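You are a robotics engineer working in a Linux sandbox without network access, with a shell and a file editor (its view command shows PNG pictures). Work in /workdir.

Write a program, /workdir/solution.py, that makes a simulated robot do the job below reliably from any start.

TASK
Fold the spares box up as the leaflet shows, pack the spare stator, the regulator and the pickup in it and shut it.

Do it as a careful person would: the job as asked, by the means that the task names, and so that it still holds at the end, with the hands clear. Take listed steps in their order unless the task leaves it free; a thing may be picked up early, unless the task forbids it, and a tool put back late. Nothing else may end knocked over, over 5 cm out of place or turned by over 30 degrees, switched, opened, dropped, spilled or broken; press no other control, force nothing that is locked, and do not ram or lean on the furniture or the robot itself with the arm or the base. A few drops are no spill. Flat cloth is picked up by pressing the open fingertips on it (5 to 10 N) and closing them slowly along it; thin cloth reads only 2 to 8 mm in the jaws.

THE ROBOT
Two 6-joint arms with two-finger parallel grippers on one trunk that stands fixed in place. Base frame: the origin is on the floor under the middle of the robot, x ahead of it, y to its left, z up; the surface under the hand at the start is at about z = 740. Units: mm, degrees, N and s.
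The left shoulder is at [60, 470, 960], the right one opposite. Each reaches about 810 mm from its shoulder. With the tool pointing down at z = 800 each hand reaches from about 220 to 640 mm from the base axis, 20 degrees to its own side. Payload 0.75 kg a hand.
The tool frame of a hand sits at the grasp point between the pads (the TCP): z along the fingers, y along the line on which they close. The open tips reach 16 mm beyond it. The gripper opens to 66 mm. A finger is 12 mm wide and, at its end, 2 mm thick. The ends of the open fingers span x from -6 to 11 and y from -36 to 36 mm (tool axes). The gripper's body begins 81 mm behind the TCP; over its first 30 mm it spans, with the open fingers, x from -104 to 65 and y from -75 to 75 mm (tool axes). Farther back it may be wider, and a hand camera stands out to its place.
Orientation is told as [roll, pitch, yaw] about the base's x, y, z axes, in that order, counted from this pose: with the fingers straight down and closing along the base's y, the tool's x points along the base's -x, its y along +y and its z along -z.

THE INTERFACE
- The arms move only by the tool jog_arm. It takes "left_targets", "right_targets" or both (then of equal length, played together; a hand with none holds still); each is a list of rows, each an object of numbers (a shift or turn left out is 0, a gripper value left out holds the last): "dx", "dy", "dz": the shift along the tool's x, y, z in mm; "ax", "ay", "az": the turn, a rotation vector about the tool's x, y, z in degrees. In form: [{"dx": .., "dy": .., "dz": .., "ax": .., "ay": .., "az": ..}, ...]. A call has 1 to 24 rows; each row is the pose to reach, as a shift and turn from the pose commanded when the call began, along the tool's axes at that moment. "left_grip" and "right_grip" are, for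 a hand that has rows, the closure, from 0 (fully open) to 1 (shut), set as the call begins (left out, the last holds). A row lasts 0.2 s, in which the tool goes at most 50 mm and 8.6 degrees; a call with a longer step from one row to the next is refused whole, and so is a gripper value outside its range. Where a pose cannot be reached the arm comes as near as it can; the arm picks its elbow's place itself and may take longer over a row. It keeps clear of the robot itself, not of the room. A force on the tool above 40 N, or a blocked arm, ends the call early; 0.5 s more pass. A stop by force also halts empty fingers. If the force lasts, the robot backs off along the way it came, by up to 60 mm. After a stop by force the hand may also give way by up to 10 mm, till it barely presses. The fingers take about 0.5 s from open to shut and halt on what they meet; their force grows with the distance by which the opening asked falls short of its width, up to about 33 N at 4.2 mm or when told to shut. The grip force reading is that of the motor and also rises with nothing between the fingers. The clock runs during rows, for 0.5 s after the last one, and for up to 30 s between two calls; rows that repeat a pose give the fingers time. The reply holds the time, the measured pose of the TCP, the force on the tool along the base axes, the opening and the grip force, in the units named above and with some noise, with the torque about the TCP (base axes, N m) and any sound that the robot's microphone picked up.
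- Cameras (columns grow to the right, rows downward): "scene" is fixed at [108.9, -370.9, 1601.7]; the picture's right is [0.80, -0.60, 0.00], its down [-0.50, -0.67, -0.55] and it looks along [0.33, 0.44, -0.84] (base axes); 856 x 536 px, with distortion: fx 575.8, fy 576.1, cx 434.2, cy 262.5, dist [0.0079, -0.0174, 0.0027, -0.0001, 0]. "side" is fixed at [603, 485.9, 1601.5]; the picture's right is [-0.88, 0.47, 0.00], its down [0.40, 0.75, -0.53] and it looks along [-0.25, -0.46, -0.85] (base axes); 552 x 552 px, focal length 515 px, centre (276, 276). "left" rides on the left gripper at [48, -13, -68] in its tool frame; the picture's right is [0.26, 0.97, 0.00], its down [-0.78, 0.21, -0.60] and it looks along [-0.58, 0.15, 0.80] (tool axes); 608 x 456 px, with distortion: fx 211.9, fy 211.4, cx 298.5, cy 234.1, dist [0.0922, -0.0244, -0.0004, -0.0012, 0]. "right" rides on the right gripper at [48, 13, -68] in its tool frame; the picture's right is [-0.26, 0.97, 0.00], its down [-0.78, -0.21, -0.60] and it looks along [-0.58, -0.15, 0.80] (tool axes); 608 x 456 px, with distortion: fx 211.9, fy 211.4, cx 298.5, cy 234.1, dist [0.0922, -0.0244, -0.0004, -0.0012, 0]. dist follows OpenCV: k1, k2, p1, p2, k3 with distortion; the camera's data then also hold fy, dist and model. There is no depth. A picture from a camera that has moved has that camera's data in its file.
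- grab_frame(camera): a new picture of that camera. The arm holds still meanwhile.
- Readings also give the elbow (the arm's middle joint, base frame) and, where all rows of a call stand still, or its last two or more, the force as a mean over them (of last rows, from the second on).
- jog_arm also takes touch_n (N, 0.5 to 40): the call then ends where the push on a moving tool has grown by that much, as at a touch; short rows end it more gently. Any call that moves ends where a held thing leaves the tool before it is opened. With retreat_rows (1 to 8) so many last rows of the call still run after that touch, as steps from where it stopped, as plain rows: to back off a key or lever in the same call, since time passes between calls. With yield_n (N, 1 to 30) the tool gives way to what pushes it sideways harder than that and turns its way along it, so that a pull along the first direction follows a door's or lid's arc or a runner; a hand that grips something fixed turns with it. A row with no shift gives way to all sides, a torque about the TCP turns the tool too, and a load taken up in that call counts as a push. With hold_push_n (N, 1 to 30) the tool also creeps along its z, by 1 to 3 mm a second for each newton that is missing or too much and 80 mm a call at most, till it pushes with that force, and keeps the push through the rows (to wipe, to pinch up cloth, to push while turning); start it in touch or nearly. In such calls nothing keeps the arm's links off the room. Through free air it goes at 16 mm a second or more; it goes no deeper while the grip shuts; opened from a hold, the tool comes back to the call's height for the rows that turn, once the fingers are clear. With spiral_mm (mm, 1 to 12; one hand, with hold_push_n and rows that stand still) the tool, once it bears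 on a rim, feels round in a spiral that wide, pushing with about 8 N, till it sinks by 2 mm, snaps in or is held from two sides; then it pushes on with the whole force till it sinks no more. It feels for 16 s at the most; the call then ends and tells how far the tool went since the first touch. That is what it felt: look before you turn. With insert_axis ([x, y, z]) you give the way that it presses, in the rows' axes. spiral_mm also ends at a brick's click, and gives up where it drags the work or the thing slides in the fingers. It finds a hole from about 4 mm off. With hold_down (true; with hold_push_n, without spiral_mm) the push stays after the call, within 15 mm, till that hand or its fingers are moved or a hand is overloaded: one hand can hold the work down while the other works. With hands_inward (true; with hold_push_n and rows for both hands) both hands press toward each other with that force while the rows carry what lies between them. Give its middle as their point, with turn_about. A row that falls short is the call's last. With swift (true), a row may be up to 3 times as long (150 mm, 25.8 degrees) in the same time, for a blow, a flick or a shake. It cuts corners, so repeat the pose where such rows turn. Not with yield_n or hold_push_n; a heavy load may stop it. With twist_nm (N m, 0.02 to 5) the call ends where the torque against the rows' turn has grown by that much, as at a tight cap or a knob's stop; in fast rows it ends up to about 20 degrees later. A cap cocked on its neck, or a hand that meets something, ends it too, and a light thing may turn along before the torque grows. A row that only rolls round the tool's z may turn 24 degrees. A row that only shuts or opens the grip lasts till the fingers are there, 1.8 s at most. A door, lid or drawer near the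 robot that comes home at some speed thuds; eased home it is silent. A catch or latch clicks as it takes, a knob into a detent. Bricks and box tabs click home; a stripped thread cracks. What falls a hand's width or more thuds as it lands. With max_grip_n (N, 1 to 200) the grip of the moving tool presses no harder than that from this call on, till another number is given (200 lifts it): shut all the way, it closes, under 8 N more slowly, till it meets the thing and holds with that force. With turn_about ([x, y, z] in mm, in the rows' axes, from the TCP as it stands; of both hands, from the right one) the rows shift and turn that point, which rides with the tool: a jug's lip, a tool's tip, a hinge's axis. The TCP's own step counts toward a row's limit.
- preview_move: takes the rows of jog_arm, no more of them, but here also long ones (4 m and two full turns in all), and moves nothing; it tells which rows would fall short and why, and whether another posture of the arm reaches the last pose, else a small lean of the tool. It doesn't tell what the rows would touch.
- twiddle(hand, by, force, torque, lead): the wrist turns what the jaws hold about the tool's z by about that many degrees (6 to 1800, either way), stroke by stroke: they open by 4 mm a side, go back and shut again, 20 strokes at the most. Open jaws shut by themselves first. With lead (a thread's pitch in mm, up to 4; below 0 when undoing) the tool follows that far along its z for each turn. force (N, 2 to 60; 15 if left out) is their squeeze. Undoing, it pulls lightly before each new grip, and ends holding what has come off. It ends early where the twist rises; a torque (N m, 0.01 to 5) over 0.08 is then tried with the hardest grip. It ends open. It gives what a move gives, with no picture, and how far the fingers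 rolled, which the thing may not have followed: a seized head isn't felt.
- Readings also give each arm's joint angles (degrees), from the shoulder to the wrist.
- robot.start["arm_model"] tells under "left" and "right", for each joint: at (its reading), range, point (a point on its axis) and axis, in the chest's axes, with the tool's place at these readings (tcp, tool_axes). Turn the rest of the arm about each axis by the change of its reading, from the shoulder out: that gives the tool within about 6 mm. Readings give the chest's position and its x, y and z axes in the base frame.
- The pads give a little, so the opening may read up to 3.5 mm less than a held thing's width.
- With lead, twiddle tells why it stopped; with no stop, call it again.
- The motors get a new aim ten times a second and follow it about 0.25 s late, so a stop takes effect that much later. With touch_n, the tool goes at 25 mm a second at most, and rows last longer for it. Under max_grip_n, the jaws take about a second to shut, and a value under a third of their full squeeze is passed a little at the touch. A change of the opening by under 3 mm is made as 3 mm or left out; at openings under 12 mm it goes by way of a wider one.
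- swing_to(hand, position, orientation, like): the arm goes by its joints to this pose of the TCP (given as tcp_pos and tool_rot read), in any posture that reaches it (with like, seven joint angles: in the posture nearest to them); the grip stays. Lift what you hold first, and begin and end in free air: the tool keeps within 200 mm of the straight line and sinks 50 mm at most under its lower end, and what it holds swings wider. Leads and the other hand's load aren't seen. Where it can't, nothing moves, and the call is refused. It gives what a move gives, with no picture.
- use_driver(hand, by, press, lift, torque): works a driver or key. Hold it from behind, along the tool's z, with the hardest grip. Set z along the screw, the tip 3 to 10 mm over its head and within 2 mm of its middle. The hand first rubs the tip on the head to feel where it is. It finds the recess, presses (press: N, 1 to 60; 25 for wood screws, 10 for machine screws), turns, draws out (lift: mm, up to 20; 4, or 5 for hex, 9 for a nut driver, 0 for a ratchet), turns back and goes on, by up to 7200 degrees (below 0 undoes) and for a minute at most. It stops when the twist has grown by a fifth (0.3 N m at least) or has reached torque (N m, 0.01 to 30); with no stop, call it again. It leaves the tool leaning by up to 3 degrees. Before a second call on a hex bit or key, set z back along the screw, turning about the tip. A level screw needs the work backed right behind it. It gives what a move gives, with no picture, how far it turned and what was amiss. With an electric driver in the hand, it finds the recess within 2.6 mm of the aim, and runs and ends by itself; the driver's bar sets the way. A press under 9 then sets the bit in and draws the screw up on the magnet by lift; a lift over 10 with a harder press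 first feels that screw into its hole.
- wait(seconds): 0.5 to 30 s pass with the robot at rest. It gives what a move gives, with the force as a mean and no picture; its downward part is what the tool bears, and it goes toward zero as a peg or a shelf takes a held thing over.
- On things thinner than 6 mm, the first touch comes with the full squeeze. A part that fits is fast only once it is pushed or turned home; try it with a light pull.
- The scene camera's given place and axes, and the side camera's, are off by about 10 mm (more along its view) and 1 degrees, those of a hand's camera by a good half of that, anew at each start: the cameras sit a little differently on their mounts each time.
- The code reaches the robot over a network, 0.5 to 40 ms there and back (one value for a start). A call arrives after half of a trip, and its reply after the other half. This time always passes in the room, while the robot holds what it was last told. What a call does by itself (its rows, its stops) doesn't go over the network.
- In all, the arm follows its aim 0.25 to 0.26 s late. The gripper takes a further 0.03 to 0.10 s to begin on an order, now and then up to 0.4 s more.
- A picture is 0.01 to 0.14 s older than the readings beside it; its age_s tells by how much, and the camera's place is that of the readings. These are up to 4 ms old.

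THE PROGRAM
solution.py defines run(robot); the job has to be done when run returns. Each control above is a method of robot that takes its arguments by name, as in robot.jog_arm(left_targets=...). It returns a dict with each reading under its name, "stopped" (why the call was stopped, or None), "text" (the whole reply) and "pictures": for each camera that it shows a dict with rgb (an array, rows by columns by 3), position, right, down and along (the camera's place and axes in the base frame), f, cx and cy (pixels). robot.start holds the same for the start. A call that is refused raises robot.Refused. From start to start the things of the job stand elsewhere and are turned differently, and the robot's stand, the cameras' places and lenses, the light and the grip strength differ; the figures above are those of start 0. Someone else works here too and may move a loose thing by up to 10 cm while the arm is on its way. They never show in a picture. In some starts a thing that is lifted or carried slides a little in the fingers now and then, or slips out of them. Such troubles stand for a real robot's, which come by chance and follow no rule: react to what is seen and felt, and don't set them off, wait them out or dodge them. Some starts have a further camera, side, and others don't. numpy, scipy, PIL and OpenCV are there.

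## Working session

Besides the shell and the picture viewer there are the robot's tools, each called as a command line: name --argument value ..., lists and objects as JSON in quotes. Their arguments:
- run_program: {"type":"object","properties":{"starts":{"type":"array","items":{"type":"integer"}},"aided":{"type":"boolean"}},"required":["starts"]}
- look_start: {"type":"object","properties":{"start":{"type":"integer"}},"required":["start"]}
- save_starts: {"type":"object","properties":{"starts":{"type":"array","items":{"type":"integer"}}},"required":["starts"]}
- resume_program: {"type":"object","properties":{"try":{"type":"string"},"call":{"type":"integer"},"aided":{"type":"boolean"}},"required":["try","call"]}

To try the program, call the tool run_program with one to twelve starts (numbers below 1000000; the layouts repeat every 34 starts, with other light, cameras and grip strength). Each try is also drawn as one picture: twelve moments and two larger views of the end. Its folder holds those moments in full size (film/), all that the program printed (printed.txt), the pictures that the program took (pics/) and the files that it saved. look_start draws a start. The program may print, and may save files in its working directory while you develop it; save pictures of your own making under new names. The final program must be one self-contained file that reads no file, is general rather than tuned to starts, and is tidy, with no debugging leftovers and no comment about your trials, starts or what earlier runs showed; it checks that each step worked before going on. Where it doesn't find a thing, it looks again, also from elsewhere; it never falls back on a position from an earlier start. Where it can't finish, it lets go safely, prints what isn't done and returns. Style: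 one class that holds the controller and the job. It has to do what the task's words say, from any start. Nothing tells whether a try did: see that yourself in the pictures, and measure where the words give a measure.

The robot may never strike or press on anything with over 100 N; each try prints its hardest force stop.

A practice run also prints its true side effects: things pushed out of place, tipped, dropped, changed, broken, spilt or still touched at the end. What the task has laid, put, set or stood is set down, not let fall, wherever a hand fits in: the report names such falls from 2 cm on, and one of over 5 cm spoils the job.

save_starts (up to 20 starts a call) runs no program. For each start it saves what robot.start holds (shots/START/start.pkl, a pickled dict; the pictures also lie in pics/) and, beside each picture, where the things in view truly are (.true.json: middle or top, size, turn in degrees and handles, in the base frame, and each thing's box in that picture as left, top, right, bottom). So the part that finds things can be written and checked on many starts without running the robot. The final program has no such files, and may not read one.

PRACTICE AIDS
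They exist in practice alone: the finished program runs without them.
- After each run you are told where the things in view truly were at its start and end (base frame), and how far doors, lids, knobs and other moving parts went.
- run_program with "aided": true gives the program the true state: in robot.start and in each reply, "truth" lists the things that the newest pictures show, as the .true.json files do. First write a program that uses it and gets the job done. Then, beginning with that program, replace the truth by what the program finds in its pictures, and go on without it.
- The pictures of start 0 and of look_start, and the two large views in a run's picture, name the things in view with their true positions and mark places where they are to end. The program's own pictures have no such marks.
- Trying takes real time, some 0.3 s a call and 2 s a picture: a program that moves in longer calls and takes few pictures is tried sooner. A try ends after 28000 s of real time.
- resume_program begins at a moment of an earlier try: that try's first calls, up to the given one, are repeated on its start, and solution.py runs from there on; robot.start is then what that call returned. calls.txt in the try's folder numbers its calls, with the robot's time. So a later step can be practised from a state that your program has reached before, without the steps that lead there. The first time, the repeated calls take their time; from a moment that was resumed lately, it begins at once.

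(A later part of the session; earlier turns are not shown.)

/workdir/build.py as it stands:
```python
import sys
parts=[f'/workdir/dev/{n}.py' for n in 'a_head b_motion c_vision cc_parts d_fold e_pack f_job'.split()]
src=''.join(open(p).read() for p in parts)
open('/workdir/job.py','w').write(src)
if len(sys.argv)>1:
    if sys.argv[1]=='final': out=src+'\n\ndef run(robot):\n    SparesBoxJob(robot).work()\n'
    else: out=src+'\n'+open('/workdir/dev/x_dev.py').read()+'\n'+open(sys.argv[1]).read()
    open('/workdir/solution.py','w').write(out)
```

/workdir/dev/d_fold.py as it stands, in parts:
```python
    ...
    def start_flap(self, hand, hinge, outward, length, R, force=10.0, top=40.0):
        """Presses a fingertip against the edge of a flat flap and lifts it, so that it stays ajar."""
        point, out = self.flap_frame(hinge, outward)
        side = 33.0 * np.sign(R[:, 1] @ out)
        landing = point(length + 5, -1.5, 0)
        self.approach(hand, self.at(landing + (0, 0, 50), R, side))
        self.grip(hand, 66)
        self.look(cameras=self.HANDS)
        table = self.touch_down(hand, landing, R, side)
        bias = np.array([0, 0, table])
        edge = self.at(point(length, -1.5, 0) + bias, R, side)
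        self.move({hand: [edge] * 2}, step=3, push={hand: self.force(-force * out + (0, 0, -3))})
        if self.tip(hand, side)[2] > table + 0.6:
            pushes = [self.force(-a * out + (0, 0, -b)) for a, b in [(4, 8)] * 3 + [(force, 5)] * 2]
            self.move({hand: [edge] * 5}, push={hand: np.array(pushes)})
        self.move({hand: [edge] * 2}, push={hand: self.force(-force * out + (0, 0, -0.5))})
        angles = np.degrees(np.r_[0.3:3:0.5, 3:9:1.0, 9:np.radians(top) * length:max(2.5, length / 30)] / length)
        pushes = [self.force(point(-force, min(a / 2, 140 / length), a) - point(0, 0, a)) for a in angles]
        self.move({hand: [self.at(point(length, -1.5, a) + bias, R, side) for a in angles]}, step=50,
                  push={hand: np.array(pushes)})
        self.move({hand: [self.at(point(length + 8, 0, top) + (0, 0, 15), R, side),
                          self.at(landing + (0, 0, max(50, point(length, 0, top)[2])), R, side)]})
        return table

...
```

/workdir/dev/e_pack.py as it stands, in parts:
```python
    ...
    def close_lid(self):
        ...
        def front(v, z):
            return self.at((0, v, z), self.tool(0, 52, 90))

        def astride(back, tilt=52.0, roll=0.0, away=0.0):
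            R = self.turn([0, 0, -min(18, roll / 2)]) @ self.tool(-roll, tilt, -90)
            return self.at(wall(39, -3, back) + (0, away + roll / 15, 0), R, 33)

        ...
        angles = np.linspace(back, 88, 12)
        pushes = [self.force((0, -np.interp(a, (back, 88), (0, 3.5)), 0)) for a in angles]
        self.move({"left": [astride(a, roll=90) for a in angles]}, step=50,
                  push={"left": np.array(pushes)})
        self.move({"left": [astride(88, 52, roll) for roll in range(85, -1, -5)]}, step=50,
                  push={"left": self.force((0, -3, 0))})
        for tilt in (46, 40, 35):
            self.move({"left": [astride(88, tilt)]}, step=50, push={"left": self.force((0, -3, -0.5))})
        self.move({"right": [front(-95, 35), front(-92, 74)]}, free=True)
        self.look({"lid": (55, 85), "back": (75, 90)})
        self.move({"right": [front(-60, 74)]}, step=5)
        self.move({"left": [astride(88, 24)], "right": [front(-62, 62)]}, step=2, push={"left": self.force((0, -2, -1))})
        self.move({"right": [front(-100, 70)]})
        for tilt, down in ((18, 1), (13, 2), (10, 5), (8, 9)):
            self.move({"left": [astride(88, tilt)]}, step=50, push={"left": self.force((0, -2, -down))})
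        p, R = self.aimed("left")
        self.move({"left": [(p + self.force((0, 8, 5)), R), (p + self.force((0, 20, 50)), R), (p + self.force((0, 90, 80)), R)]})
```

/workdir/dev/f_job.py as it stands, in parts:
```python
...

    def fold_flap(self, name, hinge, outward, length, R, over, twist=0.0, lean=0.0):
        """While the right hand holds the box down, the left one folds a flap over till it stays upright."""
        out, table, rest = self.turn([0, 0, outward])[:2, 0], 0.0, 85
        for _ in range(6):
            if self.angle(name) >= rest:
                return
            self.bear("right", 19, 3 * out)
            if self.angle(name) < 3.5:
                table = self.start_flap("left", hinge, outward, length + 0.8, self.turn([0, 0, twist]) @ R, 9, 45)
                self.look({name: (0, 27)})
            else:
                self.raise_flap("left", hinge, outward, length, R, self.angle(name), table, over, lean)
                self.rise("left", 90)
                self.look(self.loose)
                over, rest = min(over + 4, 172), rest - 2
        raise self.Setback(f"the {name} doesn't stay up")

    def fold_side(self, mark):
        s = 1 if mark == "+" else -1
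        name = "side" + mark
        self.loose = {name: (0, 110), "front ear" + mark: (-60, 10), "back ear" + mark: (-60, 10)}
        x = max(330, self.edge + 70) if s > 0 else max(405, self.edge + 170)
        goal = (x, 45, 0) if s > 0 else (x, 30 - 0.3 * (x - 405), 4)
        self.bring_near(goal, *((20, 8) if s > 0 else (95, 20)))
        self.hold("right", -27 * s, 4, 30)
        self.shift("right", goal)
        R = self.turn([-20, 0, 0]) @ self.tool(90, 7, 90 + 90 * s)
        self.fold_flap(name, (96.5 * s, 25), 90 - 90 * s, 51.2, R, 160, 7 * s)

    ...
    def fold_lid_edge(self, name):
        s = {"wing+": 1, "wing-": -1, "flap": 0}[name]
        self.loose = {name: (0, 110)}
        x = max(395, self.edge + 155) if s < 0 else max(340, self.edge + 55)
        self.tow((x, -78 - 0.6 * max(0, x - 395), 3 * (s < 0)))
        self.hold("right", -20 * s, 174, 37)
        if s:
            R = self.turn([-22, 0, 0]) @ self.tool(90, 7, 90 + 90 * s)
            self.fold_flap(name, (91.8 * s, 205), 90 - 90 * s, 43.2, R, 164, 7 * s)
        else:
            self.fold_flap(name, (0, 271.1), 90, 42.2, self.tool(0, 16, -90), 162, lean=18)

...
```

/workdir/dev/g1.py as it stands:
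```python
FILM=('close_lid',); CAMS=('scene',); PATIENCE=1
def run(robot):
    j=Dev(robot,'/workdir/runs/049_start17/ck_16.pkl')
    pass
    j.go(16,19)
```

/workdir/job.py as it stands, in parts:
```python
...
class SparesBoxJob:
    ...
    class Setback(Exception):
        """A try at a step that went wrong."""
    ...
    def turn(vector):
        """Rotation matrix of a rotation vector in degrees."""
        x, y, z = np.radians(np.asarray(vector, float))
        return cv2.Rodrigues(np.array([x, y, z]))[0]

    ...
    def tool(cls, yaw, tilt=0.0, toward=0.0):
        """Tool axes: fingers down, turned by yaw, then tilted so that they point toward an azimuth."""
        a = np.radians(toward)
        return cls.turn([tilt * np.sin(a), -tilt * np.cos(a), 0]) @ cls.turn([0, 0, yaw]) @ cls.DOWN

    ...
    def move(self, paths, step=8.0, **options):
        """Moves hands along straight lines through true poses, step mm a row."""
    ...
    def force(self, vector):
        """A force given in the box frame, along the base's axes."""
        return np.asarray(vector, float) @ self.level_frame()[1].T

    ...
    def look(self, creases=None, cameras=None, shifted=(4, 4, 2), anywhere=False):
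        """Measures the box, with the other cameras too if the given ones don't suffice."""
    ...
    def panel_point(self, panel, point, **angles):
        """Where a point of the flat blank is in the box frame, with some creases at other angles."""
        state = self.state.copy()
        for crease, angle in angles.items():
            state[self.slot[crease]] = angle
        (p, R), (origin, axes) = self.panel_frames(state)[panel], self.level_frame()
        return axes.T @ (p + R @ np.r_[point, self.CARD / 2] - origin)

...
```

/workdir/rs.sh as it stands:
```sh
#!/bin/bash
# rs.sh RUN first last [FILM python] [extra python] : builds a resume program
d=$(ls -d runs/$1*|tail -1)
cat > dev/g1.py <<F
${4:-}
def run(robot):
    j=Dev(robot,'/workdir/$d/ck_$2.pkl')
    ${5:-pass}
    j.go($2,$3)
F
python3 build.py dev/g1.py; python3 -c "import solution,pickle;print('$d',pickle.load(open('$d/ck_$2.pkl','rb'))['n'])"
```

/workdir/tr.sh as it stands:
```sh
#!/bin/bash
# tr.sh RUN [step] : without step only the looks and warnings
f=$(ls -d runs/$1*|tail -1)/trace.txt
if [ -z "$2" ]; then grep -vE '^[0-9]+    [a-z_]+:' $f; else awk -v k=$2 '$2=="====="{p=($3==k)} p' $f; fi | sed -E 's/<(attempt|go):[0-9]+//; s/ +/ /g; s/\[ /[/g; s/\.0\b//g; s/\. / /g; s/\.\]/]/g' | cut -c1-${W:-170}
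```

```bash
cd /workdir; python3 - <<'E'
p='dev/f_job.py'; s=open(p).read()
s=s.replace("def fold_flap(self, name, hinge, outward, length, R, over, twist=0.0, lean=0.0):","def fold_flap(self, name, hinge, outward, length, R, over, rest, twist=0.0, lean=0.0):")
s=s.replace("out, table, rest = self.turn([0, 0, outward])[:2, 0], 0.0, 85","out, table = self.turn([0, 0, outward])[:2, 0], 0.0")
s=s.replace("51.2, R, 160, 7 * s","51.2, R, 160, 86, 7 * s").replace("43.2, R, 164, 7 * s","43.2, R, 142, 75, 7 * s").replace("self.tool(0, 16, -90), 162, lean=18","self.tool(0, 16, -90), 148, 75, lean=18")
open(p,'w').write(s)
p='dev/e_pack.py'; s=open(p).read()
a=s.index('        self.move({"right": [front(-95, 35), front(-92, 74)]}'); 
s=s[:a]+'''        self.move({"right": [front(-95, 35), front(-100, 74)]}, free=True)
        self.state[[self.slot["back"], self.slot["lid"]]] = 90, 65
        self.look({"lid": (50, 85), "back": (75, 90)})
        height = np.clip(self.panel_point("flap", (0, 313.3))[2] + 2, 64, 90)
        self.move({"right": [front(-95, height), front(-60, height)]}, step=5)
        self.move({"left": [astride(88, 24)], "right": [front(-62, 62)]}, step=2, push={"left": self.force((0, -2, -1))})
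        self.move({"right": [front(-100, 70)]})
        for tilt, down in ((18, 1), (13, 2), (10, 5), (9, 8), (12, 2), (20, 0)):
            self.move({"left": [astride(88, tilt)] * 2}, step=50, push={"left": self.force((0, -2, -down))})
        self.move({"left": [astride(88, 20, away=12)]}, step=2)
        self.move({"left": [astride(88, 30, away=80)]})
'''
open(p,'w').write(s)
E
./rs.sh 049_start17 12 19 "FILM=('close_lid',); CAMS=('scene',); PATIENCE=1"
```

```text
runs/049_start17 434
```

resume_program --try "049_start17" --call 434 --aided true

```text
start 17: the program ran to its end; ended at 988 s after 265 calls; force stops 0; side effects: kit box is still touched; picture: runs/052_start17/film.png
truly, at the start (base frame, mm): spares box middle [483.0, 232.0, 741.0], turned 6.0 degrees; spare stator middle [539.0, -62.0, 753.0], turned 159.0 degrees; spares box inside top [483.0, 234.0, 743.0], turned 6.0 degrees; regulator middle [327.0, -107.0, 751.0], turned 111.0 degrees; pickup middle [362.0, -26.0, 750.0], turned -175.0 degrees; spares box left front ear middle [373.0, 117.0, 741.0], turned to -0.0 degrees (shut 90.0, open 0.0); spares box inner wall middle [501.0, 74.0, 741.0], turned to -0.0 degrees (shut 90.0, open 0.0); spares box left side middle [362.0, 219.0, 741.0], turned to 0.0 degrees (shut 90.0, open 0.0); spares box wall top middle [498.0, 102.0, 741.0], turned to -0.0 degrees (shut 90.0, open 0.0); spares box front wall middle [494.0, 131.0, 741.0], turned to -0.0 degrees (shut 90.0, open 0.0); spares box left back ear middle [351.0, 320.0, 741.0], turned to 0.0 degrees (shut 90.0, open 0.0); spares box back wall middle [472.0, 334.0, 741.0], turned to -0.0 degrees (shut 90.0, open 0.0); spares box left lid wing middle [351.0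, 421.0, 741.0], turned to 0.0 degrees (shut 90.0, open 0.0); spares box right front ear middle [616.0, 144.0, 741.0], turned to -0.0 degrees (shut 90.0, open 0.0); spares box lid middle [462.0, 430.0, 741.0], turned to 0.0 degrees (shut 90.0, open 0.0); spares box right side middle [605.0, 246.0, 741.0], turned to 0.0 degrees (shut 90.0, open 0.0)
truly, at the end (base frame, mm): spares box middle [388.0, -89.0, 741.0], turned 1.0 degrees; spare stator middle [542.0, -266.0, 753.0], turned 159.0 degrees; spares box inside top [387.0, -87.0, 743.0], turned 1.0 degrees; regulator middle [343.0, -262.0, 751.0], turned 92.0 degrees; pickup middle [442.0, -253.0, 750.0], turned -176.0 degrees; spares box inner wall middle [389.0, -159.0, 768.0], turned to 98.2 degrees (shut 90.0, open 0.0); spares box front wall middle [389.0, -166.0, 767.0], turned to 89.5 degrees (shut 90.0, open 0.0); spares box wall top middle [389.0, -163.0, 793.0], turned to 80.9 degrees (shut 90.0, open 0.0); spares box right front ear middle [456.0, -161.0, 767.0], turned to 89.6 degrees (shut 90.0, open 0.0); spares box right side middle [484.0, -87.0, 767.0], turned to 89.9 degrees (shut 90.0, open 0.0); spares box left side middle [291.0, -91.0, 767.0], turned to 89.9 degrees (shut 90.0, open 0.0); spares box right back ear middle [454.0, -14.0, 767.0], turned to 88.8 degrees (shut 90.0, open 0.0); spares box left back ear middle [318.0, -16.0, 767.0], turned to 88.2 degrees (shut 90.0, open 0.0); spares box back wall middle [386.0, 13.0, 741.0], turned to 0.1 degrees (shut 90.0, open 0.0); spares box lid flap middle [382.0, 201.0, 750.0], turned to 22.6 degrees (shut 90.0, open 0.0); spares box lid middle [384.0, 110.0, 742.0], turned to -0.1 degrees (shut 90.0, open 0.0)
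truly, parts that move: spares box left front ear turns from 90 (shut) to 0 (open) degrees: -0 at the start, -78.9 to 162.7 on the way, 89.6 at the end; spares box inner wall turns from 90 (shut) to 0 (open) degrees: -0 at the start, -0 to 108.1 on the way, 98.2 at the end; spares box left side turns from 90 (shut) to 0 (open) degrees: 0 at the start, 0 to 162.1 on the way, 89.9 at the end; spares box wall top turns from 90 (shut) to 0 (open) degrees: -0 at the start, -0.4 to 98.4 on the way, 80.9 at the end; spares box front wall turns from 90 (shut) to 0 (open) degrees: -0 at the start, -2.4 to 90.6 on the way, 89.5 at the end; spares box left back ear turns from 90 (shut) to 0 (open) degrees: 0 at the start, -78.9 to 163.3 on the way, 88.2 at the end; spares box back wall turns from 90 (shut) to 0 (open) degrees: -0 at the start, -2.1 to 0.5 on the way, 0.1 at the end; spares box left lid wing turns from 90 (shut) to 0 (open) degrees: 0 at the start, 0 to 145.5 on the way, 74.1 at the end
Trying to raise the back wall: the back wall stays flat.
GAVE UP 15 enough 699
```

```bash
cd /workdir; W=150 ./tr.sh 052_start17 | grep -vE "L (hold|start_flap|fold_ear|tow)|mount|settle" | head -70;  W=150 ./tr.sh 052_start17 15 | head -36 | grep -v " L "
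```

```text
434 ===== 12 fold the lid's flap and wings ('flap',) 649.5 44:41
473 L fold_flap:1423<fold_lid_edge:1493 4 591 0.72 [338.1 -75.5 -1.2] [340, -78] -2 flap=6/7
491 L fold_flap:1427<fold_lid_edge:1493 4 535 0.67 [334.9 -81.4 -1.8] [336, -83] -2 flap=74/74
491 ===== 13 fold the lid's flap and wings ('wing+',) 714.2 45:34
520 L fold_flap:1423<fold_lid_edge:1491 4 502 0.61 [335.5 -81.8 -1.8] [337, -83] -2 wing+=16/18
535 L fold_flap:1427<fold_lid_edge:1491 4 503 0.6 [336 -81.6 -1.6] [337, -83] -2 wing+=78/79
535 ===== 14 fold the lid's flap and wings ('wing-',) 765.8 46:17
566 ! touch_down:904<start_flap:974 ['left'] {'plat': 8}
569 ! touch_down:907<start_flap:974 ['left'] {'plat': 7}
570 ! start_flap:977<fold_flap:1422 ['left'] {'plat': 8}
578 L fold_flap:1423<fold_lid_edge:1491 4 529 0.65 [391.1 -83.3 1.5] [392, -85] 1 wing-=7/16
579 ! approach:316<raise_flap:1012 ['left'] {'plat': 5}
582 ! raise_flap:1015<fold_flap:1425 ['left'] {'plat': 7}
592 L fold_flap:1427<fold_lid_edge:1491 4 557 0.68 [388.5 -86.2 1.3] [389, -88] 1 wing-=75/74
592 ===== 15 raise the back wall () 835.9 47:11
621 L fold_back:1510 4 416 0.51 [386.7 -88.7 1.5] [387, -90] 1 back=-1/0 lid=1/-0
639 L fold_back:1510 4 442 0.56 [386.8 -88 1.5] [387, -90] 1 back=-0/0 lid=0/-0
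660 L fold_back:1510 4 437 0.56 [386.8 -87.7 1.5] [387, -90] 1 back=-0/0 lid=-0/-0
677 L fold_back:1510 4 441 0.56 [386.8 -87.7 1.5] [387, -89] 1 back=-0/0 lid=0/-0
699 L fold_back:1510 4 450 0.56 [386.8 -87.4 1.5] [388, -89] 1 back=-0/0 lid=-0/-0
>> Trying to raise the back wall: the back wall stays flat.
699 LETGO None
>> GAVE UP 15 enough 699
592 ===== 15 raise the back wall () 835.9 47:11
600 touch_down:904<hold:930 r tip [-0.1 -3 12.6] miss [-0 0.9 -0.6] F [0 0 1] w 0
601 touch_down:907<hold:930 r tip [-1.1 -4.1 3.6] miss [1 2 0.4] F [-4 -3 8] w 0
602 bear:917<hold:931 r tip [-0.9 -4.1 3.4] miss [-0.3 -0.1 0.2] F [-0 1 16] w 0
603 bear:917<fold_back:1506 r tip [-0.9 -4 3.4] miss [-0.2 -0.2 -0 ] F [-2 -3 22] w 0
609 touch_down:904<start_flap:974 l tip [0.2 243 20.4] miss [-0.3 2.7 -1.7] F [1 -1 5] w 65.9
611 touch_down:907<start_flap:974 l tip [0.3 247.2 12.1] miss [-0.4 -1.4 -1.5] F [-4 3 15] w 65.2
612 start_flap:977<fold_back:1508 l tip [-1 236.9 13 ] miss [0.9 3.8 -0.7] F [-1 9 7] w 65.9
613 start_flap:981<fold_back:1508 l tip [-4.3 229.7 13.7] miss [4.2 11 -1.4] F [-3 4 3] w 65.9
615 start_flap:984<fold_back:1508 l tip [-9.3 169.8 127.4] miss [9.3 2.1 9.7] F [-3 4 -0] w 65.9
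616 start_flap:986<fold_back:1508 l tip [0.2 248.1 134 ] miss [-0.2 -2.4 2.1] F [3 -3 -0] w 65.9
622 bear:917<fold_back:1506 r tip [-1.7 -3.4 3.4] miss [-0.3 -0.1 -0 ] F [-1 -4 24] w 0
627 touch_down:904<start_flap:974 l tip [0.4 245.5 17.4] miss [-0.4 0.3 1.2] F [-0 -1 2] w 65.9
628 touch_down:907<start_flap:974 l tip [0.5 247.4 12.3] miss [-0.6 -1.7 -1.7] F [-1 3 11] w 65.9
629 start_flap:977<fold_back:1508 l tip [-7.2 228.9 13.8] miss [7.2 11.8 -1.3] F [-2 5 3] w 65.9
630 start_flap:980<fold_back:1508 l tip [-8.2 227.6 13 ] miss [8.1 13.2 -0.5] F [1 3 6] w 65.9
631 start_flap:981<fold_back:1508 l tip [-8.1 227.5 13.2] miss [8 13.3 -0.7] F [-2 3 3] w 65.9
633 start_flap:984<fold_back:1508 l tip [-12.4 166.5 129.4] miss [12.4 5.5 7.9] F [-2 4 -1] w 65.9
634 start_flap:986<fold_back:1508 l tip [0.9 245.5 135.9] miss [-1 0.2 0.1] F [3 -3 -1] w 65.9
640 bear:917<fold_back:1506 r tip [-1.8 -3.8 3.6] miss [-0.1 -0.1 -0 ] F [0 -3 21] w 0
645 touch_down:904<start_flap:974 l tip [2.1 246 18.9] miss [-2.2 -0.3 -0.3] F [0 -2 1] w 65.9
650 touch_down:907<start_flap:974 l tip [0.7 247.5 12.3] miss [-0.8 -1.7 -1.7] F [-4 3 11] w 65.9
651 start_flap:977<fold_back:1508 l tip [-8.8 227.7 13.4] miss [8.7 13 -0.8] F [-1 3 0] w 65.9
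652 start_flap:981<fold_back:1508 l tip [-8.1 224.3 14.4] miss [8.1 16.4 -1.9] F [-0 1 1] w 65.9
654 start_flap:984<fold_back:1508 l tip [-8.8 167.1 129.2] miss [8.8 4.8 8.1] F [-4 3 1] w 65.9
655 start_flap:986<fold_back:1508 l tip [0.7 246.4 136.1] miss [-0.7 -0.7 -0.1] F [4 -2 -1] w 65.9
661 bear:917<fold_back:1506 r tip [-1.7 -4 3.5] miss [-0.2 -0.1 -0 ] F [-1 -3 24] w 0
666 touch_down:904<start_flap:974 l tip [0.6 245.7 18.3] miss [-0.7 0 0.3] F [1 -0 1] w 65.9
```

```bash
cd /workdir; python3 - <<'E'
p='dev/f_job.py'; s=open(p).read()
s=s.replace("148, 75, lean=18","163, 83, lean=18").replace("43.2, R, 142, 75, 7 * s","43.2, R, 146, 73, 7 * s")
open(p,'w').write(s)
p='dev/d_fold.py'; s=open(p).read()
s=s.replace('''        bias = np.array([0, 0, table])
        edge =''','''        if table > 9:
            raise self.Setback("the fingertip came down on the card")
        bias = np.array([0, 0, table])
        edge =''')
open(p,'w').write(s)
E
grep -h "touch_down:9..<start_flap" -A0 runs/049_start{17,9}/trace.txt runs/046_start{5,17}/trace.txt | head -0; grep -h "<start_flap" runs/049_start{17,9}/trace.txt runs/046_start{5,17}/trace.txt | grep "touch_down:8[58][09]" | sed -E 's/.*tip \[([^]]*)\].*/\1/' | awk '{printf "%s ",$3}'; ./rs.sh 049_start17 12 19 "FILM=('close_lid',); CAMS=('scene',); PATIENCE=1"
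```

```text
5.8 5.6 6.3 4.4 9.2 9.5 9.4 5.9 5.8 touch_down:880<start_flap:947 6.8 touch_down:880<start_flap:947 6.4 9.7 7.7 7.4 6. touch_down:859<start_flap:925 6.8 3.2 3.1 6.2 6. 6.2 4.5 runs/049_start17 434
```

resume_program --try "049_start17" --call 434 --aided true

```text
start 17: the program ran to its end; ended at 928 s after 213 calls; force stops 0; side effects: none; picture: runs/053_start17/film.png
truly, at the start (base frame, mm): spares box middle [483.0, 232.0, 741.0], turned 6.0 degrees; spare stator middle [539.0, -62.0, 753.0], turned 159.0 degrees; spares box inside top [483.0, 234.0, 743.0], turned 6.0 degrees; regulator middle [327.0, -107.0, 751.0], turned 111.0 degrees; pickup middle [362.0, -26.0, 750.0], turned -175.0 degrees; spares box left front ear middle [373.0, 117.0, 741.0], turned to -0.0 degrees (shut 90.0, open 0.0); spares box inner wall middle [501.0, 74.0, 741.0], turned to -0.0 degrees (shut 90.0, open 0.0); spares box left side middle [362.0, 219.0, 741.0], turned to 0.0 degrees (shut 90.0, open 0.0); spares box wall top middle [498.0, 102.0, 741.0], turned to -0.0 degrees (shut 90.0, open 0.0); spares box front wall middle [494.0, 131.0, 741.0], turned to -0.0 degrees (shut 90.0, open 0.0); spares box left back ear middle [351.0, 320.0, 741.0], turned to 0.0 degrees (shut 90.0, open 0.0); spares box back wall middle [472.0, 334.0, 741.0], turned to -0.0 degrees (shut 90.0, open 0.0); spares box left lid wing middle [351.0, 421.0, 741.0], turned to 0.0 degrees (shut 90.0, open 0.0); spares box right front ear middle [616.0, 144.0, 741.0], turned to -0.0 degrees (shut 90.0, open 0.0); spares box lid middle [462.0, 430.0, 741.0], turned to 0.0 degrees (shut 90.0, open 0.0); spares box right side middle [605.0, 246.0, 741.0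], turned to 0.0 degrees (shut 90.0, open 0.0)
truly, at the end (base frame, mm): spares box middle [400.0, -87.0, 741.0], turned -1.0 degrees; spare stator middle [539.0, -266.0, 753.0], turned 158.0 degrees; spares box inside top [400.0, -86.0, 743.0], turned -1.0 degrees; regulator middle [343.0, -262.0, 751.0], turned 92.0 degrees; pickup middle [442.0, -253.0, 750.0], turned -176.0 degrees; spares box right front ear middle [466.0, -162.0, 767.0], turned to 89.6 degrees (shut 90.0, open 0.0); spares box wall top middle [399.0, -161.0, 793.0], turned to 80.9 degrees (shut 90.0, open 0.0); spares box right side middle [497.0, -89.0, 767.0], turned to 89.9 degrees (shut 90.0, open 0.0); spares box front wall middle [399.0, -164.0, 767.0], turned to 89.5 degrees (shut 90.0, open 0.0); spares box inner wall middle [399.0, -157.0, 768.0], turned to 98.1 degrees (shut 90.0, open 0.0); nozzle middle [460.0, -495.0, 764.0], turned 90.0 degrees; primer bottle middle [545.0, -525.0, 785.0], turned -90.0 degrees; spares box lid flap middle [403.0, 34.0, 918.0], turned to 85.7 degrees (shut 90.0, open 0.0); spares box lid middle [403.0, 42.0, 843.0], turned to 43.2 degrees (shut 90.0, open 0.0); spares box right back ear middle [470.0, -15.0, 767.0], turned to 89.4 degrees (shut 90.0, open 0.0); spares box left lid wing middle [305.0, 26.0, 849.0], turned to 75.1 degrees (shut 90.0, open 0.0)
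truly, parts that move: spares box left front ear turns from 90 (shut) to 0 (open) degrees: -0 at the start, -0 to -0 on the way, -0 at the end; spares box inner wall turns from 90 (shut) to 0 (open) degrees: -0 at the start, -0 to 99.6 on the way, 98.1 at the end; spares box left side turns from 90 (shut) to 0 (open) degrees: 0 at the start, 0 to 90 on the way, 90 at the end; spares box wall top turns from 90 (shut) to 0 (open) degrees: -0 at the start, -0 to 81 on the way, 80.9 at the end; spares box front wall turns from 90 (shut) to 0 (open) degrees: -0 at the start, -0 to 89.6 on the way, 89.5 at the end; spares box left back ear turns from 90 (shut) to 0 (open) degrees: 0 at the start, 0 to 89.4 on the way, 89.2 at the end; spares box back wall turns from 90 (shut) to 0 (open) degrees: -0 at the start, -0.6 to 86.5 on the way, 36.9 at the end; spares box left lid wing turns from 90 (shut) to 0 (open) degrees: 0 at the start, 0 to 147 on the way, 75.1 at the end
Trying to pack the stator: stopped in row 7 (right hand): the held thing left the tool; the commanded pose is now the measured one.
GAVE UP 16 enough 647
```

```bash
cd /workdir && ls && wc -l dev/*.py && cat rs.sh && cat tr.sh && cat build.py
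```

```text
blank.png
build.py
calfit.pkl
dev
job.py
leaf.png
lg.py
m.png
m2.png
m3.png
mont.py
old
ov.py
pics
pr.sh
rs.sh
runs
sheet.py
sheet0.png
sheet12.png
sheet24.png
shots
solution.py
start0
t1.py
t10.py
t11.py
t12.py
t13.py
t14.py
t15.py
t16.py
t17.py
t18.py
t19.py
t2.py
t20.py
t21.py
t22.py
t23.py
t24.py
t25.py
t26.py
t3.py
t4.py
t5.py
t6.py
t7.py
t8.py
t9.py
tr.sh
util.py
   163 dev/a_head.py
   205 dev/b_motion.py
   326 dev/c_vision.py
   146 dev/cc_parts.py
   337 dev/d_fold.py
    23 dev/e1.py
    16 dev/e10.py
    17 dev/e11.py
    13 dev/e12.py
    20 dev/e13.py
    20 dev/e14.py
    24 dev/e15.py
     5 dev/e16.py
    26 dev/e2.py
    18 dev/e3.py
    16 dev/e4.py
    20 dev/e5.py
    24 dev/e6.py
    19 dev/e7.py
    13 dev/e8.py
    20 dev/e9.py
   209 dev/e_pack.py
    29 dev/exp_cal.py
   212 dev/f_job.py
     3 dev/g0.py
     5 dev/g1.py
   128 dev/x_dev.py
  2057 total
#!/bin/bash
# rs.sh RUN first last [FILM python] [extra python] : builds a resume program
d=$(ls -d runs/$1*|tail -1)
cat > dev/g1.py <<F
${4:-}
def run(robot):
    j=Dev(robot,'/workdir/$d/ck_$2.pkl')
    ${5:-pass}
    j.go($2,$3)
F
python3 build.py dev/g1.py; python3 -c "import solution,pickle;print('$d',pickle.load(open('$d/ck_$2.pkl','rb'))['n'])"
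#!/bin/bash
# tr.sh RUN [step] : without step only the looks and warnings
f=$(ls -d runs/$1*|tail -1)/trace.txt
if [ -z "$2" ]; then grep -vE '^[0-9]+    [a-z_]+:' $f; else awk -v k=$2 '$2=="====="{p=($3==k)} p' $f; fi | sed -E 's/<(attempt|go):[0-9]+//; s/ +/ /g; s/\[ /[/g; s/\.0\b//g; s/\. / /g; s/\.\]/]/g' | cut -c1-${W:-170}
import sys
parts=[f'/workdir/dev/{n}.py' for n in 'a_head b_motion c_vision cc_parts d_fold e_pack f_job'.split()]
src=''.join(open(p).read() for p in parts)
open('/workdir/job.py','w').write(src)
if len(sys.argv)>1:
    if sys.argv[1]=='final': out=src+'\n\ndef run(robot):\n    SparesBoxJob(robot).work()\n'
    else: out=src+'\n'+open('/workdir/dev/x_dev.py').read()+'\n'+open(sys.argv[1]).read()
    open('/workdir/solution.py','w').write(out)
```

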